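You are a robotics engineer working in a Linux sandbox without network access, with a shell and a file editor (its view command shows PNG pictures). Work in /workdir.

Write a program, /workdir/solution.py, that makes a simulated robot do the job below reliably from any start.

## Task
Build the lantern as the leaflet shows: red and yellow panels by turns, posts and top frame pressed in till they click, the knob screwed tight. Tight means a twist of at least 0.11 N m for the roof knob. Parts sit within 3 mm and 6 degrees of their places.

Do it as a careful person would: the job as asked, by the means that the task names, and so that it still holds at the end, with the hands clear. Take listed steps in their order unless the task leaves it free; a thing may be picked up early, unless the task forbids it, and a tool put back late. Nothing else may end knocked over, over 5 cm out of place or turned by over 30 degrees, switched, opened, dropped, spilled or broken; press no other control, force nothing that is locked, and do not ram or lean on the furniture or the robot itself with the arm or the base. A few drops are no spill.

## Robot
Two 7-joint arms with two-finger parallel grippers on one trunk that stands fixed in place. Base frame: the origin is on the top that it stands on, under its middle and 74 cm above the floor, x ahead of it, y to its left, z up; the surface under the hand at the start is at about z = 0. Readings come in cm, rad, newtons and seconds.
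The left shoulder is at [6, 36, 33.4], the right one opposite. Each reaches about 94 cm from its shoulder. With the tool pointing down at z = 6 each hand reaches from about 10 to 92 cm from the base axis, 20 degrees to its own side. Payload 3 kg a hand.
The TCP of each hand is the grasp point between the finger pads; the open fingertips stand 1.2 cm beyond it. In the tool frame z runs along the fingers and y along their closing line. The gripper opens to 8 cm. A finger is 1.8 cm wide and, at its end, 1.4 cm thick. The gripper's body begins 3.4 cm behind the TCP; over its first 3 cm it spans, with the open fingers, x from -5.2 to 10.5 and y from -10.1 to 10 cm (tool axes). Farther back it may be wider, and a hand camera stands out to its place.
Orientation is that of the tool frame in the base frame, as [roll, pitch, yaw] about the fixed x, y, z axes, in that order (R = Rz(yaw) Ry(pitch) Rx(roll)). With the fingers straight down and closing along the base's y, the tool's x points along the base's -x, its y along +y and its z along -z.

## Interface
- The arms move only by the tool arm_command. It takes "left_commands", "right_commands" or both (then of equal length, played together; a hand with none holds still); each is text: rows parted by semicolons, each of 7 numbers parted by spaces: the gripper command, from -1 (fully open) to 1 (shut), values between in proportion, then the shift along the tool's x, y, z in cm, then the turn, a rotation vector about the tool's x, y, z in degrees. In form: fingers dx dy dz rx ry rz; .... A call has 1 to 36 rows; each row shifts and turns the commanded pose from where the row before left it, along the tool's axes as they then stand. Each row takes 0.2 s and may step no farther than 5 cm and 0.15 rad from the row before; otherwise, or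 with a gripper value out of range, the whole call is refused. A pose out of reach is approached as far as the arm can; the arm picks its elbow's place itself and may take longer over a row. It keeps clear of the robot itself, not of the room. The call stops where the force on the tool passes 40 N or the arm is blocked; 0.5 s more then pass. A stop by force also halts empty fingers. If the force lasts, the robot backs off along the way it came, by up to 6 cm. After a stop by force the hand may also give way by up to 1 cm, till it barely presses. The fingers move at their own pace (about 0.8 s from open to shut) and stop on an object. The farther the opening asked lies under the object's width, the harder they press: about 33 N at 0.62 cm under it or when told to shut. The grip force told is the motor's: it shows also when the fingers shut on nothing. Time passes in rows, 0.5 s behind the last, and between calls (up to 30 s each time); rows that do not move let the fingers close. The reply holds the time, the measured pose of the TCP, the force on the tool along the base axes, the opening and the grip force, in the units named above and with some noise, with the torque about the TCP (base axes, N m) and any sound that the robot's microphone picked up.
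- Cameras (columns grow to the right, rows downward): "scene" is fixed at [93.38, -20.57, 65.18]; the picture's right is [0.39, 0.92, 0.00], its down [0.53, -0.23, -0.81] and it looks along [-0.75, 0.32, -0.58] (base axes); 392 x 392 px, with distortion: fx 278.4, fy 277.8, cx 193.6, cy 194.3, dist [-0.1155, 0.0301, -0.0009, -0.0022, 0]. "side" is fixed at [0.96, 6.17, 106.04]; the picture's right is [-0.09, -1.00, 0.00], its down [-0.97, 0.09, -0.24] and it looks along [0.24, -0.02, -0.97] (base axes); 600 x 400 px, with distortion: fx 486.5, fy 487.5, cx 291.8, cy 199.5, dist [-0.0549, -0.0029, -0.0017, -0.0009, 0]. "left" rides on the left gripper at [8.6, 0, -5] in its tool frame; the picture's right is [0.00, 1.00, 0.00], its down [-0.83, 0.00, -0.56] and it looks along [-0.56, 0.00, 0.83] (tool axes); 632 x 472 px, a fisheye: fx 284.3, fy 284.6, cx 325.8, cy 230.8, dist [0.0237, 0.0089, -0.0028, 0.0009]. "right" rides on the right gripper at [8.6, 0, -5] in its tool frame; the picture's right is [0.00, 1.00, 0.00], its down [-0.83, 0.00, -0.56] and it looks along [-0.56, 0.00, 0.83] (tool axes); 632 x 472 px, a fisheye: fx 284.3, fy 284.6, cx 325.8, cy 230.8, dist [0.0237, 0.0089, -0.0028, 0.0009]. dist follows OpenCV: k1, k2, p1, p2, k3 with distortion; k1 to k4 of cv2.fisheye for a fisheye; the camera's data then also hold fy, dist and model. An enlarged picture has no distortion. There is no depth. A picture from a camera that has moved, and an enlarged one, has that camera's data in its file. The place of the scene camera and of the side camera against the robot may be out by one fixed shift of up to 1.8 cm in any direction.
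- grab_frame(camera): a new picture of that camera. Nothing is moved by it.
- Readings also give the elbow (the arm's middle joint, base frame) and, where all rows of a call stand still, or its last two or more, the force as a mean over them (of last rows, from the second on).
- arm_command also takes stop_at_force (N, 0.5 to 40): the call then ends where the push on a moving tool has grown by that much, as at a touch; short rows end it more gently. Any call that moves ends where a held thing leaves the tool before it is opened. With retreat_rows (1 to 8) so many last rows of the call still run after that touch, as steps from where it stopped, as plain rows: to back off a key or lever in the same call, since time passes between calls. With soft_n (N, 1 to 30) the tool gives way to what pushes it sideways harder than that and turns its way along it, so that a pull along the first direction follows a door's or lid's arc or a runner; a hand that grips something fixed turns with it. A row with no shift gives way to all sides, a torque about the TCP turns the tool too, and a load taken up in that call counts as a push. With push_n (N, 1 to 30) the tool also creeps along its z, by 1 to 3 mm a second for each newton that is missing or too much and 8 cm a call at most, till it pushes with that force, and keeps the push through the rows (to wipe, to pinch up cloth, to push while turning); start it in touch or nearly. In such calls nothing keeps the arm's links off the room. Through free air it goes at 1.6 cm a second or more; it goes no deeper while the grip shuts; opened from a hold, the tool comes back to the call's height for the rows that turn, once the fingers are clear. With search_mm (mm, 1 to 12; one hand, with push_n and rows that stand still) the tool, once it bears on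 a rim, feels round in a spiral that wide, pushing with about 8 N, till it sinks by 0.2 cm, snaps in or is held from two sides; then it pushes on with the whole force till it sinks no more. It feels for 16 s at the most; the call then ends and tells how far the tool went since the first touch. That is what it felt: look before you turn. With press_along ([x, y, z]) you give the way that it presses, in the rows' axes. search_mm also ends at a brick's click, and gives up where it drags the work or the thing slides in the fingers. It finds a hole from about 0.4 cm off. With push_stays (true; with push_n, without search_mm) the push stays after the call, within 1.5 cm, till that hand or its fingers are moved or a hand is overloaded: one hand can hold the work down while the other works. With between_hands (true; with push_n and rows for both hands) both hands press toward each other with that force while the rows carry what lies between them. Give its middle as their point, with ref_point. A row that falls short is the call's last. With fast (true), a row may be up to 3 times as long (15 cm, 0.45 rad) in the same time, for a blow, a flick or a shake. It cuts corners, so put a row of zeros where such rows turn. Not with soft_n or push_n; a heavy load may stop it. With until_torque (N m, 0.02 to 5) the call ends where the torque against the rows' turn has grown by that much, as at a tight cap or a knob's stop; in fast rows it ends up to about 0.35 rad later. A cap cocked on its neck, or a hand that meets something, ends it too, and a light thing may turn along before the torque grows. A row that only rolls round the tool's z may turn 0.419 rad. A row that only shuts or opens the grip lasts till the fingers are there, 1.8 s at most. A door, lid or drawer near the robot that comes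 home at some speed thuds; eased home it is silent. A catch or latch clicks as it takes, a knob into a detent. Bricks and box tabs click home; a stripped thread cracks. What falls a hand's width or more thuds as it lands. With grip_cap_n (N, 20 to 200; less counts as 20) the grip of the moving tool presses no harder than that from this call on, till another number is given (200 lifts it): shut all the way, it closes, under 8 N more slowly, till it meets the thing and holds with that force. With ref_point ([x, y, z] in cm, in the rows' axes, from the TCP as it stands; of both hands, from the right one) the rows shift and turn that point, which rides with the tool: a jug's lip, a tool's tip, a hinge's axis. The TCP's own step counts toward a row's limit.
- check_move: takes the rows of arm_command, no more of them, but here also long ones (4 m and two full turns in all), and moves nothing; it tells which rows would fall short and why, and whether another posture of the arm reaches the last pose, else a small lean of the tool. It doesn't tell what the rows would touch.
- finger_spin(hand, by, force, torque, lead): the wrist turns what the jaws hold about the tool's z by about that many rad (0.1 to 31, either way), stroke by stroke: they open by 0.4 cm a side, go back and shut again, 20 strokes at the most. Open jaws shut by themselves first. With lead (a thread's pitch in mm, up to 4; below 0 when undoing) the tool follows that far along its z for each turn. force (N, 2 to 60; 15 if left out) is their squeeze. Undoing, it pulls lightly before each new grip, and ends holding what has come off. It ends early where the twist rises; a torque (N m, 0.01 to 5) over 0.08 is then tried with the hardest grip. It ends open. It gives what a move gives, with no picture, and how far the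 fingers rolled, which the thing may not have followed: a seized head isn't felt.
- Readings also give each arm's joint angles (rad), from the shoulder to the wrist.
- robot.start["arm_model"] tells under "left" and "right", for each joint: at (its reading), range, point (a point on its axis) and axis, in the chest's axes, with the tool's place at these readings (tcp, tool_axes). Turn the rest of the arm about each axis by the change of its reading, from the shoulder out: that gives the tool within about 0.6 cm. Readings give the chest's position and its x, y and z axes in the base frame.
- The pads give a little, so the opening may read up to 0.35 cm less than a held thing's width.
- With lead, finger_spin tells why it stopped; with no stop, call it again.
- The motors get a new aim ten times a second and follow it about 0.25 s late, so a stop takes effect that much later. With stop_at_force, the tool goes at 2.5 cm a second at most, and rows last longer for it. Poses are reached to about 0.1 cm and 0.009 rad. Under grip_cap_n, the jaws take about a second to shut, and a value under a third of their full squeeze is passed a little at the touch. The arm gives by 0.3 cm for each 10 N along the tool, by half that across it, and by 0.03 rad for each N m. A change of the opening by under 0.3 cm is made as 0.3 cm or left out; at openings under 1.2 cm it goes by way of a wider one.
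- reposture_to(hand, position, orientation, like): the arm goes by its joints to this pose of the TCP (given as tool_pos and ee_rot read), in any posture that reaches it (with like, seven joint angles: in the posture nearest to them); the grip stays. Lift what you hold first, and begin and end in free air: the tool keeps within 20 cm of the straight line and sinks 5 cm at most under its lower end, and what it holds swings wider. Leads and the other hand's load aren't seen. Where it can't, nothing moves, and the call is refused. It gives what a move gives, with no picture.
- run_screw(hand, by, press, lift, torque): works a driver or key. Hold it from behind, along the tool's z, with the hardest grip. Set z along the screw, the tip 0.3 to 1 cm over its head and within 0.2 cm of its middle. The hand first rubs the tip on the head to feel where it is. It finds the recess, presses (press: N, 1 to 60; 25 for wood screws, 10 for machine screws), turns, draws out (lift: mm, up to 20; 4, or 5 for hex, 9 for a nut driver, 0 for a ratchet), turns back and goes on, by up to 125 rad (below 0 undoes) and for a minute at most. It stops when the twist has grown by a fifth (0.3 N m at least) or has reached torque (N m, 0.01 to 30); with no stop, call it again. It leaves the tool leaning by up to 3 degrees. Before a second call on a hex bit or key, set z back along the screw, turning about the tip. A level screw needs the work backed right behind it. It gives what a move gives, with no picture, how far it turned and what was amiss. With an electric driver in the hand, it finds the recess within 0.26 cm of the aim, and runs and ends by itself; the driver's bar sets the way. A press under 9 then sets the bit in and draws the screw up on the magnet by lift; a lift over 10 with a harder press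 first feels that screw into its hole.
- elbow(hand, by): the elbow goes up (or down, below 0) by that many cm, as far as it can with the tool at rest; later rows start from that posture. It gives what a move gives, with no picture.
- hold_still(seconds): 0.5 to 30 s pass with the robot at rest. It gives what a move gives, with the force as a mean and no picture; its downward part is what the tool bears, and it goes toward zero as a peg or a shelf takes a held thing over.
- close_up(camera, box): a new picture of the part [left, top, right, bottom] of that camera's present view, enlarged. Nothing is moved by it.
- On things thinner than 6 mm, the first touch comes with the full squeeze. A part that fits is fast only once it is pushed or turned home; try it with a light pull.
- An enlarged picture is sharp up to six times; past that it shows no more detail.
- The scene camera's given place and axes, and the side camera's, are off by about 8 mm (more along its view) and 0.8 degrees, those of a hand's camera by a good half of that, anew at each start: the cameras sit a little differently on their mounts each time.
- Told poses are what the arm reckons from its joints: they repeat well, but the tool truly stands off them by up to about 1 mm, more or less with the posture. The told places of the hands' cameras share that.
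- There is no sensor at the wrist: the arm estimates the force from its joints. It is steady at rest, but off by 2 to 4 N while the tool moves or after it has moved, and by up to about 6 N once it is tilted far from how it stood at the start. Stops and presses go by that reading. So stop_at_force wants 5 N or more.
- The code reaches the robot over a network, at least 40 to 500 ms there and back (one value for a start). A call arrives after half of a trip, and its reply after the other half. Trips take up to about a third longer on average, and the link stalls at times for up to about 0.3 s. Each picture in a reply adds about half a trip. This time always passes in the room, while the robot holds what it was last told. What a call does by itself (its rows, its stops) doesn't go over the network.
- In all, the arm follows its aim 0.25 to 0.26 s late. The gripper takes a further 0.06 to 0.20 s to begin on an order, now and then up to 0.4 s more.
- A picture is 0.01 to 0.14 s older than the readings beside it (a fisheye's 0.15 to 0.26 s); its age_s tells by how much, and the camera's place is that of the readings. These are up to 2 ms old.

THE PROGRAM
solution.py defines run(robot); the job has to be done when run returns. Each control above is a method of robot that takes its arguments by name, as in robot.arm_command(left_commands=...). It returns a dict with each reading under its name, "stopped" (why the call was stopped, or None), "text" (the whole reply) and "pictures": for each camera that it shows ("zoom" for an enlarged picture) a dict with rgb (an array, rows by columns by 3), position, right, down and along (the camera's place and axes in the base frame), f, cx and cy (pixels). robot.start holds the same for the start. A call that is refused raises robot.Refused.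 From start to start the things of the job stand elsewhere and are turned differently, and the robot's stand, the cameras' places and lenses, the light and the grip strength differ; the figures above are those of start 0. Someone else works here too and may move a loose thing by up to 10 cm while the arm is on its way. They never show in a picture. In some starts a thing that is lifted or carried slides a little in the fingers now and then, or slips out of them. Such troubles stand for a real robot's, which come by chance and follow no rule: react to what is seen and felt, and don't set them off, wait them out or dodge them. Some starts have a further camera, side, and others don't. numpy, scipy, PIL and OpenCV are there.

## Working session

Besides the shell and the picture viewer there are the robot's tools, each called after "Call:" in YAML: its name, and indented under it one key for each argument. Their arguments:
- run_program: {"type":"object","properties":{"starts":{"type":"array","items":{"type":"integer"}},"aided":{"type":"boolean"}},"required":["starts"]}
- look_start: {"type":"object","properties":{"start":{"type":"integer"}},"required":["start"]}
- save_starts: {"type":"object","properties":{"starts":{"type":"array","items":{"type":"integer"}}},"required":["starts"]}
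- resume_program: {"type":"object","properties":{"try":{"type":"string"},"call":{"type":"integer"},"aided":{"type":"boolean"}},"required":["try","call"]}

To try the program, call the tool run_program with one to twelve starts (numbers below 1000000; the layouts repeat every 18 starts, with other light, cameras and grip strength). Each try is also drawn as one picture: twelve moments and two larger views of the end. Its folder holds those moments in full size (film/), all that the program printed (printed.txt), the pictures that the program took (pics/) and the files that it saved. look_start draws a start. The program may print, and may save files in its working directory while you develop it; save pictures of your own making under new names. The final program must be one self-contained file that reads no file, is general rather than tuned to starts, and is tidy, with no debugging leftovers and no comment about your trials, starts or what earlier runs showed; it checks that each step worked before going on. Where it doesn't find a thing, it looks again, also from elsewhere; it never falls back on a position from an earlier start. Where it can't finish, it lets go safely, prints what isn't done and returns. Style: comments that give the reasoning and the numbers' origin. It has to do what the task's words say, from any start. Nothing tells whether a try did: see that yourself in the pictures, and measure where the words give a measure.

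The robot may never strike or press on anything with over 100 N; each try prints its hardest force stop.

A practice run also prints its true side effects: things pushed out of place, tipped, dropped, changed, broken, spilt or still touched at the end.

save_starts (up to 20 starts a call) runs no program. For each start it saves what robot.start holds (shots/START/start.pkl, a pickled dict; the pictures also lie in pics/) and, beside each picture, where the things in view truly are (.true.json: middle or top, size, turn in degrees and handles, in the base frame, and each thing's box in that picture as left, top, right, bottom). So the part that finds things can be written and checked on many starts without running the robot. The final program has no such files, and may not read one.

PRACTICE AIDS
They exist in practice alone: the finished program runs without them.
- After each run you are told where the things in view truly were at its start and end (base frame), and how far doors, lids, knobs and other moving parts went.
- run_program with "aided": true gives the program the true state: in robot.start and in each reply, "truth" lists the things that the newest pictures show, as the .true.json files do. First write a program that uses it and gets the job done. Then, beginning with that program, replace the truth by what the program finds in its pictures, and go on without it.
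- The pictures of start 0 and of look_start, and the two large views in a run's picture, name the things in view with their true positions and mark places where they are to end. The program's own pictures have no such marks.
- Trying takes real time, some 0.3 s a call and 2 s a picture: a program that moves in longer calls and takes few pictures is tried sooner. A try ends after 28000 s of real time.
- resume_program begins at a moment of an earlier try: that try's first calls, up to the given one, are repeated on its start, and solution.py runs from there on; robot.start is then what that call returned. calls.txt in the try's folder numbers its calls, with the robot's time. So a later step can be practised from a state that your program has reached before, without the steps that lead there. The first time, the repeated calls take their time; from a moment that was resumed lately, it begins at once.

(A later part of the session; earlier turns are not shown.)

```bash
cd /workdir && ls src dev && wc -l src/* && grep -n "shallow_grips\|def picks\|def pick\|def grips\|depth" src/6_planner.py src/7_job.py src/3_kinds.py | head -60
```

```text
dev:
all.py
b2.txt
b3.txt
bench.txt
bs.sh
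build.py
cal.pkl
collect.py
cp.py
ed.py
ev.sh
exlib.py
exlib2.py
geo.py
h3.txt
harness.txt
kin.py
lg.py
lg.sh
m.py
m1.py
m2.py
m3.py
m4.py
m5.py
m6.py
m7.py
m8.py
m9.py
mont.py
mount0r.npy
mount16l.npy
mount16r.npy
probe1.txt
racks.py
rf.py
sl.sh
slip.py
stops.pkl
sv.py
t1.py
t10.py
t11.py
t12.py
t2.py
t20.py
t21.py
t22.py
t23.py
t3.py
t4.py
t5.py
t6.py
t7.py
t8.py
t9.py
truth.pkl
truth.py
unused.py
v1.py
v2.py
v3.py
worlds.pkl

src:
0_dev.txt
1_geometry.py
2_vision.py
3_kinds.py
4_finding.py
5_arm.py
6_planner.py
7_job.py
    62 src/0_dev.txt
   122 src/1_geometry.py
   258 src/2_vision.py
   351 src/3_kinds.py
   414 src/4_finding.py
   302 src/5_arm.py
   617 src/6_planner.py
   824 src/7_job.py
  2950 total
src/6_planner.py:353:    def picks(self, thing, *without):
src/6_planner.py:363:        depths = (np.inf, 0.3) if fallen and kind.small else (np.inf,)
src/6_planner.py:367:        spare = kind.spare_grips + (kind.shallow_grips if pose[2, 2] > 0.5 else []) if fallen else []
src/6_planner.py:368:        for grip, slew, depth in itertools.product(kind.grips + spare, slews, depths):
src/6_planner.py:378:            if tools[0, 2, 3] - depth < floor[0] + 0.2 and np.isfinite(depth):
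src/6_planner.py:380:            lift = np.maximum(0, np.maximum(floor, tools[:, 2, 3] - depth) - self.lowest(tools, opening))
src/7_job.py:237:        starts = [seated, raised(seated, kind.fitting.depth)]
src/7_job.py:239:        shown = Upper(kind, kind.fitting.depth * kind.small)
src/7_job.py:334:        kind, sunk = thing.kind, thing.kind.fitting.depth * (thing.pose[2, 3] < BASE.top)
src/7_job.py:393:    def pick(self, thing, way):
src/7_job.py:486:        depth = fitting.depth if way.seat is not None else 1.6 * self.table.is_stand(thing.kind, way.goal)
src/7_job.py:494:                return above() < (0.6 if depth else 1.0)
src/7_job.py:495:            return self.link.clicks > clicks if fitting.clicks else abs(above()) < min(0.3, 0.6 * fitting.depth)
src/7_job.py:499:        if fitting.hover > depth + 3:
src/7_job.py:503:            if not arm.follow([raised(tool, depth + 0.4)], stop_at_force=8):
src/7_job.py:504:                arm.settle(raised(tool, depth + 0.4))
src/7_job.py:507:            if not home() and -0.3 < above() < depth - 0.12:
src/7_job.py:512:            if home() or not 0.1 < above() < depth + 0.6:
src/7_job.py:514:            arm.follow([raised(arm.pose, depth + 1.0 - above())])
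src/3_kinds.py:47:Fitting = namedtuple("Fitting", "depth hover force clicks")
src/3_kinds.py:50:def grips(heights, width, spins=ALL_ROUND, cost=0.0):
src/3_kinds.py:61:    spare_grips: further places to take it once it has fallen; shallow_grips: those for when it leans."""
src/3_kinds.py:63:    rests, twins, spare_grips, shallow_grips = (STANDING,), (), [], []
src/3_kinds.py:184:    shallow_grips = [Grip(shift(aside, 0, height), 4.4, (90, 270), 5.0)
```

```bash
cd /workdir && cat src/6_planner.py
```

```text
# ------------------------------------------------------------------------------------------------
# Choosing arms, grips and routes
# ------------------------------------------------------------------------------------------------

class Unfinished(Exception):
    """The job can't go on."""


class Setback(Exception):
    """A step went wrong, and is to be tried again after a new look."""


# One way to move a part: the arm, the tool's pose at the pick, the part's pose in the tool frame,
# the part's width and the jaws' opening, the part's pose at the goal, and its seat on the base
# (None if it is only set down).
Way = namedtuple("Way", "arm tool hold width opening goal seat", defaults=(None, None))

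LOOK_DISTANCE = 7.0     # a part is measured from this far before its grip
RUN_UP = 10.0           # from this far back along its fingers, a hand that nudges a panel can rise past the roof
FINGER_ROOM = 0.6       # beside the part, for each open finger
CRUISE = 26.0           # at this height a held post passes over the standing ones, and the fingers over the knob


def in_the_open(pose):
    """Whether the hand is clear of the pedestals however it turns."""
    return pose[0, 3] > 28 or abs(pose[1, 3]) > 62


def crowding(gap, least, ample):
    """A cost that is 0 with an ample gap, rises to 3 at the least allowed, and is infinite below."""
    return np.where(gap < least, np.inf, 3 * np.clip((ample - gap) / (ample - least), 0, 1) ** 2)


def unlikeness(one, other):
    """How far two tool poses are apart, in rad and dm."""
    return length(step_between(one, other) * [0.1, 0.1, 0.1, 1, 1, 1])


def squared(pose):
    """A lying round part's pose, spun about its own axis till its y is level."""
    if abs(pose[2, 2]) > 0.9:
        return pose
    level = unit(np.cross(UP, pose[:3, 2]))
    out = pose.copy()
    out[:3, :2] = np.c_[np.cross(level, pose[:3, 2]), level]
    return out


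class Planner:
    def __init__(self, arms, table):
        self.arms, self.table = arms, table
        self.busy = set(arms)       # the arms that aren't parked

    def obstacles(self, *without):
        """Things that have been seen only from afar may stand 0.5 cm off."""
        return np.vstack([MAST, self.table.racks] + [thing.spheres + [0, 0, 0, 0.5 * (not thing.known)]
                                                     for thing in self.table.things if thing not in without])

    def lowest(self, tools, width):
        """The height of the hand's lowest point. A far-leaning hand may have its fingers on the table
        and its body over a tray, so points over a higher top than the TCP count as that much lower."""
        corners = low_corners(tools, width)
        floors = self.table.floor(corners.reshape(-1, 3)).reshape(corners.shape[:2])
        return (corners[..., 2] - np.maximum(0, floors - self.table.floor(tools[:, :3, 3])[:, None])).min(1)

    def costs(self, arm, tools, width, obstacles):
        """How awkward each tool pose is; infinite where it can't be taken."""
        costs = np.full(len(tools), np.inf)
        keep = np.flatnonzero((tools[:, 2, 2] < 0.1)
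                              & (self.lowest(tools, width) > self.table.floor(tools[:, :3, 3]) - 0.03))
        if not len(keep):
            return costs
        strain, _, links = arm.postures(tools[keep])
        # The robot keeps its wrists about 18 cm from its pedestals' axes.
        clear = cdist(links[:, :3].reshape(-1, 3), PEDESTALS[:, :3]).reshape(len(keep), -1).min(1)
        strain += 3 * np.clip((23 - clear) / 6, 0, 1.6) ** 2
        strain += crowding(pedestal_room(tools[keep]), -0.2, 2.5)
        strain += crowding(hand_gaps(tools[keep], width, PEDESTALS), 0.3, 1.5)
        strain += 0.04 * np.maximum(0, length(tools[keep, :2, 3] - arm.shoulder[:2]) - 45)
        keep, links, strain = (values[np.isfinite(strain)] for values in (keep, links, strain))
        if not len(keep):
            return costs
        tall = obstacles[obstacles[:, 2] > 4]
        room = (cdist(links.reshape(-1, 3), tall[:, :3]) - tall[:, 3]).min(1).reshape(len(keep), -1)
        room = np.minimum(room, links[..., 2] - 1.5).min(1) - 6.0       # the links' radius
        lean = np.arccos(np.clip(-tools[keep, 2, 2], -1, 1))
        costs[keep] = (strain + 1.0 * lean ** 2 + 1.0 * lean + crowding(room, 0.0, 5.0)
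                       + crowding(hand_gaps(tools[keep], width, obstacles), 0.15, 1.3))
        return costs

    # ---- routes. A load is a (thing, way) pair, or None for an empty hand.

    def room_along(self, poses, load):
        """The least gap on a path for the hand and for its load."""
        poses = subdivided(poses, 3, 10)
        thing, way = load or (None, None)
        obstacles = np.vstack([self.obstacles(thing), PEDESTALS])
        gaps = [hand_gaps(poses, way.width if load else OPEN, obstacles).min(), pedestal_room(poses).min() + 2]
        if load:
            gaps += [sphere_gap(moved_balls(pose @ way.hold, thing.kind.spheres), obstacles) for pose in poses]
        return min(gaps)

    def ways_out(self, arm, pose, height, load=None):
        """Paths from the pose up and out into the open, where the hand is free to turn; the
        roomiest first. Beside a pedestal the hand may have to rise only a little, or to back off
        along its fingers, so as to pass under the shoulder. And a wrist that rises past its own
        shoulder folds the elbow up to its stop, unless the flange keeps 33 cm from it."""
        paths, flange = [], -20.7 * pose[:3, 2]
        for rise, back in ((height, 0), (11, 0), (3, 9), (7, 0), (3, 0), (3, 4), (0, 4), (0, 0))[:6 if load else 8]:
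            lifted = raised(pose, np.clip(height - pose[2, 3], 0, rise))
            clear = lifted @ shift(0, 0, -back)
            x, y, z = clear[:3, 3]
            y = arm.side * np.clip(arm.side * y, -18, 66)
            unfolded = arm.shoulder[0] - flange[0] + np.sqrt(max(0, 33 ** 2 - (y + flange[1] - arm.shoulder[1]) ** 2))
            outside = clear.copy()
            outside[:3, 3] = min(52, max(x, 32, unfolded * (height >= CRUISE))), y, max(z, height)
            paths.append([lifted, clear, outside] if back else [lifted, outside])
            if height < CRUISE or in_the_open(pose) and x > unfolded - 3:
                return paths
        rooms = np.array([min(3.0, self.room_along(path, load)) for path in paths])
        return [paths[k] for k in np.argsort(-rooms, kind="stable")[:5] if rooms[k] > min(0.8, rooms.max() - 0.1)]

    def routes(self, arm, start, goal, load=None):
        """Yields routes at the least height that keeps clear of everything on the way across."""
        roll = arm.reading("joint angles")[6] if np.allclose(start, arm.pose) else None

        def through(out, back):
            return [*out, *arm.swing(out[-1], back[-1], roll), *back[-2::-1], goal]

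        if load:
            # It is carried low where there is room, so that it doesn't fall far if it slips out.
            thing, way = load
            hang = max(end[2, 3] - apply(end @ way.hold, thing.kind.spheres[:, :3])[:, 2].min()
                       for end in (start, goal))
            for height in (height for height in (hang + 6.5, hang + 11.5) if height < CRUISE):
                path = through(*(self.ways_out(arm, end, height, load)[0] for end in (start, goal)))
                if self.room_along(path[:-1], load) > 1.5 and np.isfinite(
                        self.costs(arm, subdivided(path[:-1], 6, 20), way.width, self.obstacles(thing))).all():
                    yield path
                    break
        for height in (CRUISE, 32, 40):
            outs, backs = (self.ways_out(arm, end, height, load) for end in (start, goal))
            if self.room_along([outs[0][-1], *arm.swing(outs[0][-1], backs[0][-1], roll)], load) > 2.0:
                break
        for i, j in sorted(np.ndindex(len(outs), len(backs)), key=sum)[:8]:
            yield through(outs[i], backs[j])

    def route(self, arm, goal, load=None):
        """The first route from where the arm stands that the robot confirms, or None."""
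        return next((path for path in self.routes(arm, arm.pose, goal, load) if arm.reaches(path)), None)

    def withdraw(self, arm, height=CRUISE, load=None):
        """Takes the hand up into the open; if no other way is free, then back the way it came."""
        for _ in range(4):
            outs = self.ways_out(arm, arm.pose, height, load)
            if arm.way_back and length(arm.way_back[0][:3, 3] - arm.pose[:3, 3]) < 10:
                outs.append(arm.way_back)
            out = next((out for out in outs if arm.reaches(out)), None)
            if out and not arm.follow(out) or not self.work_loose(arm, load):
                return

    def work_loose(self, arm, load):
        """For an arm that is caught between its own limits: of the short moves in all directions,
        makes the one that gains the most room from the shoulders. Returns whether there was one."""
        def freedom(path):
            points = apply(path[-1], np.outer([0, -20.7], UP))
            return np.hypot(points[:, 0] - 6, np.abs(points[:, 1]) - 36).sum() + 0.5 * points[0, 2]

        start = arm.pose
        paths = [[raised(start, rise), shift(*step) @ raised(start, rise)] for rise in (0, 2.5)
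                 for step in np.vstack([circle(size, slope * size, 8) for size in (4, 9) for slope in (-0.5, 0, 0.6)])]
        least, low = min(0.5, self.room_along([start, start], load) - 0.1), min(start[2, 3] - 0.1, 12)
        for path in sorted(paths, key=freedom, reverse=True)[:60]:
            if path[-1][2, 3] > low and self.room_along(path, load) > least and arm.reaches(path):
                note("LOOSE", arm.name, describe(start), describe(path[-1]))  #DEV
                arm.follow(path, stop_at_force=12)
                return True
        return False

    def untwist(self, arm, load=None):
        """Brings a wandered elbow back up. That swings the hand, so it is done high over the table."""
        self.withdraw(arm, 40, load)
        if arm.pose[2, 3] > 37:
            pose = arm.pose if load else downward(heading(arm.pose[:3, 3] - arm.shoulder))
            pose[:3, 3] = 42, arm.pose[1, 3], 40
            arm.reposture(pose)
        note("UNTWIST", arm.name, describe(arm.pose), arm.reading("joint angles"))  #DEV

    def park(self, arm):
        """Swings the arm out to its own side, where it leaves the whole table to the other."""
        place = shift(14, 76 * arm.side, 38) @ downward(80 * arm.side)
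        self.withdraw(arm, 38)
        if arm.pose[2, 3] > 35:
            arm.reposture(place)
        if not arm.is_at(place):
            self.travel(arm, place)
        self.busy.remove(arm)

    def use(self, arm):
        """Parks the other arm, and draws this one out of a tight place. Arms with a load stay."""
        for other in self.arms:
            if other is not arm and other in self.busy and not other.shut:
                self.park(other)
        if arm in self.busy and not arm.shut:
            if not in_the_open(arm.pose):
                self.withdraw(arm)
            if arm.twisted:
                note("twisted", arm.reading("joint angles"))  #DEV
                self.untwist(arm)

    def travel(self, arm, goal, load=None):
        path = self.route(arm, goal, load)
        stopped = arm.follow(path) if path else "out of reach"
        if stopped == "out of reach":
            note("REPOSTURE", arm.link.readings["text"][:200])  #DEV
            self.untwist(arm, load)
            path = self.route(arm, goal, load)
            stopped = arm.follow(path) if path else stopped
        note("travel", arm.name, describe(goal), step_between(arm.pose, goal), stopped, "via z%.0f" % max(p[2, 3] for p in path or [goal]))  #DEV
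        if stopped or not arm.is_at(goal):
            raise Setback(f"the {arm.name} arm didn't get through")
        outside = [k for k, pose in enumerate(path) if in_the_open(pose)]
        arm.way_back = [] if in_the_open(goal) else path[max(outside, default=0):][::-1]

    def go(self, arm, goal):
        self.use(arm)
        self.busy.add(arm)
        self.travel(arm, goal)

    def aside(self, arm, tool, step, held=None):
        """The tool pose moved by the level part of the step or by its opposite, whichever is easier."""
        sides = np.array([shift(*way * length(step) * unit(step * [1, 1, 0])) @ tool for way in (-1, 1)])
        costs = self.costs(arm, sides, OPEN, self.obstacles(held))
        return sides[np.argmin(np.minimum(costs, 50) + 0.02 * length(sides[:, :3, 3] - arm.shoulder))]

    def lookout(self, thing, way):
        """Where the hand stands to measure the thing: straight before its grip, or beside that
        place if the thing is edge-on or hidden from there."""
        look = backed(way.tool, LOOK_DISTANCE)
        eye = (look @ way.arm.camera)[:3, 3]
        if thing.kind.facing(thing.pose, eye) < 0.5:
            return self.aside(way.arm, look, 5 * thing.pose[:3, 1])
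        if hidden(eye, thing.spheres[:, :3], self.table.spheres(thing) + [0, 0, 0, 0.1]).mean() > 0.8:
            return self.aside(way.arm, look, 8 * look[:3, 1])
        return look

    def overlooking(self, arm, tool, rise):
        """A leaning hand's camera looks past what lies under it. So that hand rises, to lift its
        load over the posts, and stands back till the lantern is well within its picture."""
        for back in range(0, 21, 3):
            pose = shift(*(rise * (back > 0) * UP - back * unit(tool[:3, 2] * [1, 1, 0]))) @ tool
            x, _, z = (inverse(pose) @ self.table.lantern.pose)[:3, 3] - arm.camera[:3, 3]
            if tool[2, 2] < -0.9 or 3 < np.degrees(np.arctan2(-x, z)) < 55:
                break
        return pose

    def first_reachable(self, options, run_up=0.0):
        """Goes to the cheapest of (cost, arm, tool pose) that the robot can reach, or to so far
        before it. Poses like a refused one are passed over. Returns the arm and the pose."""
        refused = []
        for cost, arm, tool in sorted(options, key=lambda option: option[0]):
            if not np.isfinite(cost) or len(refused) == 16:
                break
            if all(other is not arm or unlikeness(tool, pose) > 0.3 for other, pose in refused):
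                self.use(arm)
                before = tool @ shift(0, 0, -run_up)
                if any(arm.reaches([*path, tool, before]) for path in self.routes(arm, arm.pose, before)):
                    note("FIRST", round(cost, 1), len(refused), arm.name, describe(tool))  #DEV
                    self.go(arm, before)
                    return arm, tool
                note(" first?", round(cost, 1), arm.name, describe(tool), arm.link.readings["text"][:170])  #DEV
                refused.append((arm, tool))
        raise Setback("no hand gets there")

    def go_and_see(self, thing, earlier=(), holder=None):
        """Brings a hand camera to where it sees the thing freely, from another side than the earlier
< truncated lines 278-392 >
...      for arm in self.arms:
                costs = np.full(len(tools), np.inf)
                costs[fits] = self.costs(arm, tools[fits], opening, obstacles) + on_the_way
                costs += grip.cost + 5 * lift + 5 * slant + abs(slew) / 12 + 0.3 * (arm not in self.busy)
                for row in np.arange(len(tools)).reshape(len(tilts), -1):
                    found += [(costs[k], Way(arm, tools[k], inverse(tools[k]) @ turned, grip.width, opening))
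                              for k in row[np.argsort(costs[row])[:4]] if np.isfinite(costs[k])]
        return found

    def goals(self, thing, seats):
        """Where the thing may go: groups of (cost, pose, seat), the cheapest first in each.
        Setting it down for a new grip costs extra."""
        kind, extra = thing.kind, 6.0 + 6 * thing.set_down
        spots = self.free_spots(thing) if kind.small else []
        upright = self.stand_goals(thing) if kind in self.table.stands else self.upright_goals(thing, spots)
        # A panel is laid down again only once it can then be stood up.
        lying = [] if seats and self.at_rack_end(thing) else self.lying_goals(thing, spots)
        groups = [[(extra + cost, pose, None) for cost, pose in sorted(group, key=lambda goal: goal[0])]
                  for group in (upright, lying)]
        return [group for group in ([(0.0, self.table.lantern.pose @ seat, seat) for seat in seats], *groups) if group]

    def at_rack_end(self, thing):
        """A panel that lies flat is stood up by a hand that leans far, and that has room only at
        the rack's far end. Returns what stands there, if the thing is such a panel."""
        if isinstance(thing.kind, Panel) and not self.table.racked(thing):
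            end = max(self.table.stands[thing.kind], key=lambda stand: stand[0, 3])
            return next((other for other in self.table.things if self.table.racked(other)
                         and length(other.pose[:3, 3] - end[:3, 3]) < 1.2), None)
        return None

    def stand_goals(self, thing):
        """The rack's free places. Those farthest from the robot leave the most grips open."""
        stands, others = sorted(self.table.stands[thing.kind], key=lambda stand: -stand[0, 3]), self.table.spheres()
        panels = self.table.of(RED) + self.table.of(YELLOW)
        if self.table.racked(thing) and any(panel.pose[2, 2] < 0.9 for panel in panels):
            del stands[0]       # kept for the fallen panel
        free = [stand for stand in stands if sphere_gap(moved_balls(stand, thing.kind.spheres), others) > 0.3]
        return [(0.7 * k, stand) for k, stand in enumerate(free)]

    def upright_goals(self, thing, spots):
        """Standing it on a free spot is of use if it doesn't stand now, or stands elsewhere. The
        knob rights itself from 20 degrees, as it would tip only from 33."""
        leans = [(0, 0)] + [(lean, yaw) for lean in (10, 20) for yaw in ALL_ROUND if thing.kind is KNOB]
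        return [(lean / 10, shift(*spot + 0.86 * np.sin(np.radians(lean)) * UP) @ turn("z", yaw) @ turn("y", lean))
                for spot in spots if thing.pose[2, 2] < 0.9 or length((spot - thing.middle)[:2]) > 10
                for lean, yaw in leans]

    def lying_goals(self, thing, spots):
        """What is upside down has to lie first; anything else is laid down only as a last resort.
        It is laid so that a hand that leans over its top end by 45 degrees can take it up again."""
        kind, rise = thing.kind, thing.pose[2, 2]
        if rise > 0.9 and kind not in self.table.stands:
            return []
        poses = [shift(*spot) @ turn("z", yaw) @ kind.centred(rest)
                 for spot in spots for yaw in range(0, 360, 30) for rest in kind.rests[1:]]
        poses = [pose for pose in poses
                 if length(pose[:3, 3] - thing.pose[:3, 3]) > 4 or pose[:3, 2] @ thing.pose[:3, 2] < 0.7]
        if not poses:
            return []
        floors = self.table.floor(np.array(poses)[:, :3, 3])
        tools = np.array([shift(*(pose @ kind.grips[0].frame)[:2, 3], max(pose[2, 3], floor + 1.6))
                          @ downward(heading(pose[:3, 2]), 45) for pose, floor in zip(poses, floors)])
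        obstacles, rack = self.obstacles(thing), self.table.stands.get(kind)
        costs = np.min([self.costs(arm, tools, 5.6, obstacles) for arm in self.arms
                        if not rack or arm.side * rack[0][1, 3] > 0], axis=0)       # the one that reaches the rack
        costs += 4 if rise < -0.5 else 10 + 8 * max(rise, 0)
        return [(cost, pose) for cost, pose in zip(costs, poses)
                if np.isfinite(cost) and sphere_gap(moved_balls(pose, kind.spheres), obstacles) > 1]

    def free_spots(self, thing):
        """The roomiest flat spot before each arm and between the two, not so near to an arm that
        its elbow would have to fold."""
        spots = self.table.spots((16, 47), (-54, 55), 3)
        spots = spots[length(np.abs(spots[:, :2]) - self.arms[0].shoulder[:2]) > 30]
        obstacles = self.obstacles(thing)
        room = cdist(spots[:, :2], obstacles[:, :2]) - obstacles[:, 3]
        merit = np.minimum(room.min(1), 7) + 0.3 * np.minimum(room[:, obstacles[:, 2] > 3].min(1), 20)
        merit -= 0.05 * length(np.abs(spots[:, :2]) - (40, 25))
        best = [np.argmax(np.where(np.abs(spots[:, 1] - y) <= 18, merit, -np.inf)) for y in (-36, 0, 36)]
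        return [spots[k] for k in best if room[k].min() > 4]

    def places(self, thing, way, goals):
        """The way completed by each of the best goals of a group, with their costs."""
        kind, options = thing.kind, []
        spins = np.array([turn("z", spin) for spin in range(0, 360, kind.period or 15)])
        for cost, pose, seat in goals:
            # The jaws have to open level, or one of them would shove the part.
            slant = np.abs((pose @ spins @ inverse(way.hold))[:, 2, 1])
            level = slant < min(0.2, slant.min() + 0.03)
            options += [(cost, pose @ spin, None if seat is None else seat @ spin) for spin in spins[level]]
        if not options:
            return []
        poses = np.array([pose for _, pose, _ in options])
        tools = poses @ inverse(way.hold)
        # The fingertips have to stay above the top. A part that is laid down may fall the last bit.
        lift = np.maximum(0, 0.1 + self.table.floor(tools[:, :3, 3]) - self.lowest(tools, way.width))
        poses[:, 2, 3] += lift
        opening = max(1.4, way.width + 2 * FINGER_ROOM)
        costs = self.costs(way.arm, poses @ inverse(way.hold), opening, self.obstacles(thing))
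        costs += [cost for cost, _, _ in options] + np.where(lift > 1.1 * (poses[:, 2, 2] < 0.5), np.inf, 3 * lift)
        if kind is KNOB and options[0][2] is not None:
            costs[tools[:, 2, 2] > -0.996] = np.inf       # it is screwed on by turning about the tool's axis
        return [(costs[k], way._replace(goal=poses[k], seat=options[k][2]))
                for k in np.argsort(costs)[:4] if np.isfinite(costs[k])]

    def approach(self, thing, way):
        """A path to the way's pick that the robot confirms, or None."""
        self.use(way.arm)
        paths = (path + [backed(way.tool, LOOK_DISTANCE), way.tool]
                 for path in self.routes(way.arm, way.arm.pose, self.lookout(thing, way)))
        return next((path for path in paths if way.arm.reaches(path)), None)

    def delivers(self, thing, way, approach):
        """Whether the robot can go on from the end of the approach to the way's goal."""
        tool = way.goal @ inverse(way.hold)
        paths = self.routes(way.arm, approach[-1], raised(tool, thing.kind.fitting.hover), (thing, way))
        return any(way.arm.reaches([*approach, *path, tool]) for path in paths)

    def choose(self, thing, seats):
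        """The cheapest way to move the thing that the robot confirms, or None. Goals are worked out
        only for the picks that come to the front of the queue."""
        groups, order = self.goals(thing, seats), itertools.count()
        queue = [(cost + goals[0][0], next(order), 0, way, goals)
                 for cost, way in self.picks(thing) for goals in groups]
        heapq.heapify(queue)
        refused = []        # tool poses that the robot can't reach; those like them are put off
        while queue and len(refused) < 40:
            cost, _, delay, way, goals = heapq.heappop(queue)
            arm, ends = way.arm, [way.tool] + ([] if way.goal is None else [way.goal @ inverse(way.hold)])
            apart = [unlikeness(end, pose)
                     for other, pose in refused + 3 * thing.failed if other is arm for end in ends]
            doubt = 0.7 * sum(gap < 0.45 for gap in apart)
            if min(apart, default=1) < 1e-6:
                continue
            if doubt > delay:
                heapq.heappush(queue, (cost + doubt - delay, next(order), doubt, way, goals))
            elif way.goal is None:
                for extra, whole in self.places(thing, way, goals):
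                    heapq.heappush(queue, (cost - goals[0][0] + extra, next(order), delay, whole, None))
            else:
                approach = self.approach(thing, way)
                if approach and self.delivers(thing, way, approach):
                    note("WAY", round(cost, 1), arm.name, describe(way.tool), "->", describe(ends[1]), way.seat is not None, way.width)  #DEV
                    return way
                note(" way?", round(cost, 1), arm.name, describe(way.tool), "->", describe(ends[1]), bool(approach), arm.link.readings["text"][:170])  #DEV
                refused.append((arm, ends[bool(approach)]))
        return None

    def in_the_way(self, thing):
        """A small part that has to move before the thing can, or None."""
        others = [other for other in self.table.things if other is not thing and other.kind.small]
        options = []
        for cost, way in sorted(self.picks(thing, *others), key=lambda option: option[0])[:80]:
            path = np.array([backed(way.tool, distance) for distance in (0, 3.5, LOOK_DISTANCE)])
            blocking = [other for other in others if hand_gaps(path, way.opening, other.spheres).min() < 0.7]
            if blocking:
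                options.append((cost + 5 * len(blocking), way, blocking))
        for _, way, blocking in sorted(options, key=lambda option: option[0])[:20]:
            if self.approach(thing, way):
                return min(blocking, key=lambda other: length(other.middle - thing.middle))
        return None

    def drag_steps(self, thing):
        """Level steps for a fallen part, the best first, with their costs: for what the part would
        run into, and for how hard it would be to take where it ends, however it has turned by then."""
        steps = np.vstack([circle(distance, 0, 16) for distance in (4, 7, 11, 15)])
        obstacles, along = self.obstacles(thing), heading(thing.pose[:3, 2])
        ends = (thing.middle + steps) * [1, 1, 0]
        ends[:, 2] = self.table.floor(ends) + 1.6
        tools = np.array([shift(*end) @ downward(along + swing + flip, pitch) for end in ends
                          for swing in (-25, 25) for flip in (0, 180) for pitch in (0, 45)])
        grips = np.min([self.costs(arm, tools, 5.6, obstacles) for arm in self.arms], axis=0)
        costs = np.minimum(grips.reshape(len(steps), 2, -1).min(2), 10).mean(1) + 0.15 * length(steps)
        near = np.vstack([obstacles, PEDESTALS])
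        near = near[length(near[:, :3] - thing.middle) < 32]
        touch = min(0, sphere_gap(thing.spheres, near))
        for k, step in enumerate(steps):
            gaps = [sphere_gap(thing.spheres + np.r_[part * step, 0], near)
                    for part in np.linspace(0, 1, 1 + int(length(step)))[1:]]
            costs[k] += 2 * np.maximum(0, touch - np.array(gaps)).sum() ** 0.5
        costs += thing.stuck * RANDOM.random(len(steps))        # so that what failed isn't just repeated
        return [(costs[k], steps[k]) for k in np.argsort(costs)[:10]]

    def choose_drag(self, thing):
        """The arm, the tool's pose on the thing and the step by which to drag it, or None."""
        # The fingertips go on its middle line, as they would tip it and slide off at an edge.
        spheres, points = thing.spheres, apply(thing.pose, np.outer([0.35, 0.7, 1, 1.3, 1.65], thing.kind.middle))
        for point in points:
            point[2] = spheres[length(spheres[:, :2] - point[:2]) < 1.0, 2:].sum(1).max(initial=point[2])
        tools = np.array([shift(*point) @ downward(yaw, pitch) @ shift(0.9 * np.sign(pitch), 0, -1.2)
                          for point in points for yaw in range(0, 360, 15) for pitch in (0, 25, 45, 60)])
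        obstacles = self.obstacles(thing)
        free = hand_gaps(np.array([backed(tool, LOOK_DISTANCE) for tool in tools]), OPEN, obstacles) > 0.3
        tools = tools[free & (hand_gaps(shift(0, 0, 2) @ tools, 0, thing.spheres) > 0.2)]
        options, steps = [], self.drag_steps(thing)
        for arm in self.arms:
            costs = self.costs(arm, tools, 0, obstacles)
            best = [k for k in np.argsort(costs)[:60] if np.isfinite(costs[k])]
            for cost, step in steps if best else ():
                later = np.max([self.costs(arm, shift(*part * step) @ tools[best], 0, obstacles)
                                for part in (0.25, 0.5, 0.75, 1)], axis=0)
                # Taken by its leading end, it trails behind the fingers.
                lead = (apply(tools[best], 1.2 * UP[None])[:, 0] - thing.middle) @ unit(step)
                totals = cost + 0.5 * np.maximum(costs[best], later) + 0.3 * np.abs(lead - 2)
                options += [(totals[k], arm, tools[best[k]], step) for k in np.argsort(totals)[:3]]
        for cost, arm, tool, step in sorted(options, key=lambda option: option[0])[:20]:
            self.use(arm)
            end = shift(*step) @ tool
            if np.isfinite(cost) and any(arm.reaches([*path, tool, end, backed(end, LOOK_DISTANCE)])
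                                         for path in self.routes(arm, arm.pose, backed(tool, LOOK_DISTANCE))):
                note("DRAG", round(cost, 1), arm.name, describe(tool), step)  #DEV
                return arm, tool, step
        return None

    def still_fits(self, thing, way):
        """Whether the hand has room at the goal with the hold as it has turned out."""
        tool = way.goal @ inverse(way.hold)
        return np.isfinite(self.costs(way.arm, tool[None], way.width + 0.4, self.obstacles(thing))[0])

    def choose_again(self, thing, way, seats):
        """A new goal for a thing that has shifted in the fingers."""
        options = [option for goals in self.goals(thing, seats) for option in self.places(thing, way, goals)]
        for _, whole in sorted(options, key=lambda option: option[0]):
            if self.delivers(thing, whole, [way.arm.pose]):
                return whole
        return None
```

```bash
cd /workdir && sed -n 276,395p src/6_planner.py; sed -n 170,200p src/3_kinds.py
```

```text
    def go_and_see(self, thing, earlier=(), holder=None):
        """Brings a hand camera to where it sees the thing freely, from another side than the earlier
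        views, and returns its arm. If one arm holds the thing, the other looks from its own side."""
        sight = unit(np.array([-0.35, 0.0, 1.0]))       # in the tool frame; it passes the fingers
        near = (24 if holder else 16) + np.ptp(thing.spheres[:, :3], axis=0).max()
        tools = np.array([downward(yaw, pitch) for yaw in range(0, 360, 30) for pitch in (-15, 0, 20, 45, 65)] * 2)
        distances = np.repeat([near, near + 10], len(tools) // 2)
        eyes = thing.middle - distances[:, None] * (tools[:, :3, :3] @ sight)
        tools[:, :3, 3] = eyes - tools[:, :3, :3] @ self.arms[0].camera[:3, 3]
        obstacles = np.vstack([self.obstacles(), holder.spheres if holder else NO_BALLS])
        blockers = np.vstack([self.obstacles(thing), PEDESTALS, holder.spheres if holder else NO_BALLS])
        blockers = blockers[length(blockers[:, :3] - thing.middle) < near + 20]
        costs = 12 * np.array([hidden(eye, thing.spheres[:, :3], blockers).mean() for eye in eyes])
        costs += 0.1 * (distances - near) + 10 * (1 - thing.kind.facing(thing.pose, eyes))
        costs += crowding(hand_gaps(tools, OPEN, obstacles), 2.5, 5.0)
        for view in earlier:
            costs += [0.15 * max(0, 40 - angle_between(eye - thing.middle, view.eye - thing.middle)) for eye in eyes]
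        if holder:
            costs[holder.side * (thing.middle[1] - tools[:, 1, 3]) < 12] = np.inf
        options = []
        for arm in (arm for arm in self.arms if arm is not holder):
            total = costs + self.costs(arm, tools, OPEN, obstacles) + (arm not in self.busy)
            options += [(cost, arm, tool) for cost, tool in zip(total, tools)]
        return self.first_reachable(options)[0]

    def go_and_see_lean(self, slot, earlier):
        """Brings a hand camera to a place, other than the earlier ones, from which a panel of the
        finished lantern shows slantwise and under the roof's edge. Returns its arm."""
        lantern, obstacles = self.table.lantern, self.obstacles()
        panel, blockers = lantern.pose @ slot, np.vstack([self.obstacles(lantern), PEDESTALS, self.around(slot)])
        points = apply(panel, lattice([-1.9, 1.9], [0], [2, 4, 6, 8, 10]))
        # The camera may be rolled, and have the panel anywhere from 10 to 40 degrees off the fingers' direction.
        aims = np.array([turn("z", roll) @ turn("y", off) @ shift(*-self.arms[0].camera[:3, 3])
                         for roll in range(0, 360, 30) for off in (10, 40)])
        tools, costs = [], []
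        for slant, pitch, distance in lattice([-54, -46, -38, 38, 46, 54], [45, 58, 70, 82], [17, 23, 30]):
            sight = shift(*points.mean(0)) @ downward(heading(-panel[:3, 1]) + slant, pitch) @ shift(0, 0, -distance)
            eye = sight[:3, 3]
            # How far the edges that show move across the picture as the panel leans.
            plain = length(points[~hidden(eye, points, blockers), 2]) * np.sin(np.radians(abs(slant))) / distance
            tools += list(sight @ aims)
            costs += [2 / (plain + 0.01) + 3 * sum(length(eye - view.eye) < 8 for view in earlier)] * len(aims)
        tools = np.array(tools)
        costs += crowding(hand_gaps(tools, OPEN, obstacles), 1.5, 4.0)
        tools, costs = tools[costs < 20], costs[costs < 20]
        options = []
        for arm in self.arms:
            total = costs + self.costs(arm, tools, OPEN, obstacles) + (arm not in self.busy)
            options += [(cost, arm, tool) for cost, tool in zip(total, tools)]
        return self.first_reachable(options)[0]

    def around(self, slot):
        """The lantern's spheres, but for those of the panel in this slot."""
        return moved_balls(self.table.lantern.pose, self.table.lantern.kind.without(slot).spheres)

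    def go_to_nudge(self, slot, lean):
        """Brings a hand before a panel. Returns its arm, and the tool pose in which one of the open
        fingers has pushed the panel to this inward lean. There is little room between roof, leaflet
        and mast, so many poses are tried."""
        face = self.table.lantern.pose @ slot @ turn("x", -lean) @ shift(0, -0.15)
        inward, obstacles = face[:3, 1], np.vstack([self.obstacles(self.table.lantern), self.around(slot)])
        # Swing, pitch and roll of the hand, and where on the panel it pushes. Lower down it would shove the lantern.
        draws = RANDOM.uniform([-55, 38, -35, -0.8, 5.0], [55, 70, 35, 0.8, 7.0], (4000, 5))
        tools = np.array([downward(heading(-inward) + swing, pitch) @ turn("z", roll + 180 * (k % 4 == 0))
                          for k, (swing, pitch, roll, _, _) in enumerate(draws)])
        corners = apply(tools, lattice([-0.9, 0.9], [-OPEN / 2 - 1.4, OPEN / 2 + 1.4], [1.2]))
        leading = corners[np.arange(len(tools)), np.argmax(corners @ inward, 1)]
        tools[:, :3, 3] = apply(face, np.c_[draws[:, 3], np.zeros(len(draws)), draws[:, 4]]) - leading
        tools = tools[hand_gaps(tools, OPEN, obstacles) > 0.15]
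        options = []
        for arm in self.arms:
            costs = np.maximum(*(self.costs(arm, tools @ shift(0, 0, -back), OPEN, obstacles) for back in (0, RUN_UP)))
            options += [(cost + (arm not in self.busy), arm, tool) for cost, tool in zip(costs, tools)]
        return self.first_reachable(options, RUN_UP)

    # ---- grips and goals

    def picks(self, thing, *without):
        """Ways to take the thing, with their costs; they have no goal yet."""
        kind, obstacles = thing.kind, self.obstacles(thing, *without)
        if isinstance(kind, Panel) and abs(thing.pose[2, 1]) > 0.9:
            # A flat panel is only 0.3 cm thick, so the fingertips may touch what it lies on.
            obstacles[obstacles[:, 2] + obstacles[:, 3] < thing.middle[2] + 0.4, 3] -= 0.45
        pose, fallen = thing.pose if kind.period else squared(thing.pose), thing.pose[2, 2] < 0.99
        # A light part that lies free turns into line as the jaws close, so they may come askew.
        slews = (0, -15, 15, -30, 30) if kind in (KNOB, POST) and abs(pose[2, 2]) < 0.3 else (0,)
        # What lies on another thing may leave the fingertips only 0.3 cm to go past its middle.
        depths = (np.inf, 0.3) if fallen and kind.small else (np.inf,)
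        panels = np.vstack([NO_BALLS] + [other.spheres for other in self.table.of(RED) + self.table.of(YELLOW)
                                         if isinstance(kind, Panel) and other not in (thing, *without)])
        found = []
        spare = kind.spare_grips + (kind.shallow_grips if pose[2, 2] > 0.5 else []) if fallen else []
        for grip, slew, depth in itertools.product(kind.grips + spare, slews, depths):
            opening = min(OPEN, max(1.4, grip.width + 2 * FINGER_ROOM + 0.06 * abs(slew)))
            turned = shift(*thing.middle) @ turn("z", slew) @ shift(*-thing.middle) @ pose
            spun = np.array([turned @ turn("z", spin) @ grip.frame for spin in grip.spins])
            tilts = np.array([downward(0, tilt) for tilt in range(-180, 180, 10 if in_the_open(pose) else 5)])
            tools = (spun @ tilts[:, None]).reshape(-1, 4, 4)
            # A low part is taken as deep as the top under it lets the fingertips go; a flat one
            # with the fingertips on that top.
            floor = self.table.floor(tools[:, :3, 3])
            floor += 0.15 * (tools[:, 2, 3] > floor + 0.4)
            if tools[0, 2, 3] - depth < floor[0] + 0.2 and np.isfinite(depth):
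                continue
            lift = np.maximum(0, np.maximum(floor, tools[:, 2, 3] - depth) - self.lowest(tools, opening))
            tools[:, 2, 3] += lift
            slant = np.abs(tools[:, 2, 1])
            fits = np.flatnonzero((lift < 1.4) & (slant < (0.75 if kind.period else 0.35)) & (tools[:, 2, 2] < 0.1))
            fits = fits[hand_gaps(tools[fits], opening, thing.spheres) > 0.1]
            # The jaws would also close on the edges of a panel that this one leans on.
            fits = fits[hand_gaps(tools[fits], max(0, grip.width - 0.6), panels) > 0.1]
            if not len(fits):
                continue
            gaps = [hand_gaps(np.array([backed(tool, distance) for tool in tools[fits]]), opening, obstacles)
                    for distance in (2.0, 4.5, LOOK_DISTANCE)]
            on_the_way = crowding(np.min(gaps, axis=0), 0.15, 0.6)
            for arm in self.arms:
                costs = np.full(len(tools), np.inf)
                costs[fits] = self.costs(arm, tools[fits], opening, obstacles) + on_the_way
                costs += grip.cost + 5 * lift + 5 * slant + abs(slew) / 12 + 0.3 * (arm not in self.busy)
    def outline(self, eye):
        whole = silhouette([(0.6, 1.2), (0.6, 11.2), (0.3, 11.21), (0.3, 11.85), (0.15, 12.1)], eye, OFF_RED)
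        return joined([whole._replace(contrast=np.where(whole.points[:, 2:] > 11.205, OFF_GOLD, OFF_RED)),
                       band(0.62, 1.75, 2.1, eye, ONTO_RED), band(0.62, 10.25, 10.6, eye, ONTO_RED)])


class Panel(Kind):
    period = 180
    rests, twins = (STANDING, lying(0.15) @ turn("z", 90), lying(2.2)), (upside_down(12.1),)
    spheres = balls(lattice(np.linspace(-1.85, 1.85, 6), [0], np.linspace(0.35, 10.65, 15)), 0.35)
    # Only a grip on its faces fits between the posts. It is aimed from above their tops.
    spare_grips = (grips([6.5, 4.0, 1.5], 0.3, (0, 180), 2.0)
                   + grips([8.3, 7.0, 5.5, 4.0, 2.5, 1.0], 4.4, (90, 270), 3.0))
    # With just the fingertips on its edges, it can be taken from a neighbour that it leans on.
    shallow_grips = [Grip(shift(aside, 0, height), 4.4, (90, 270), 5.0)
                     for aside in (-0.7, 0.7) for height in (9.5, 8.5, 7.5, 6.5, 5.5, 4.5)]
    grips = grips([8.9, 9.6, 10.3], 0.3, (0, 180)) + grips([9.6, 10.3, 11.0], 4.4, (90, 270), 2.0)
    fitting = Fitting(1.2, 15.0, 12, False)

    def __init__(self, name, colour):
        self.name = name
        self.marks = [(colour, 1, lattice([-1.4, 1.4], [0], np.linspace(2.2, 9.9, 6))),
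                      (colour, -1, np.vstack([lattice([-2.6, 2.6], [0], [3, 6, 9]),
                                              lattice([-1, 1], [0], [0.6, 11.5])]))]

    def facing(self, poses, eyes):
        sight = unit(eyes - poses[..., :3, 3] - 5.5 * poses[..., :3, 2])
        return np.clip((np.abs((sight * poses[..., :3, 1]).sum(-1)) - 0.1) / 0.25, 0, 1)

    def outline(self, eye):
        if abs(eye[1]) > 1.5:
```

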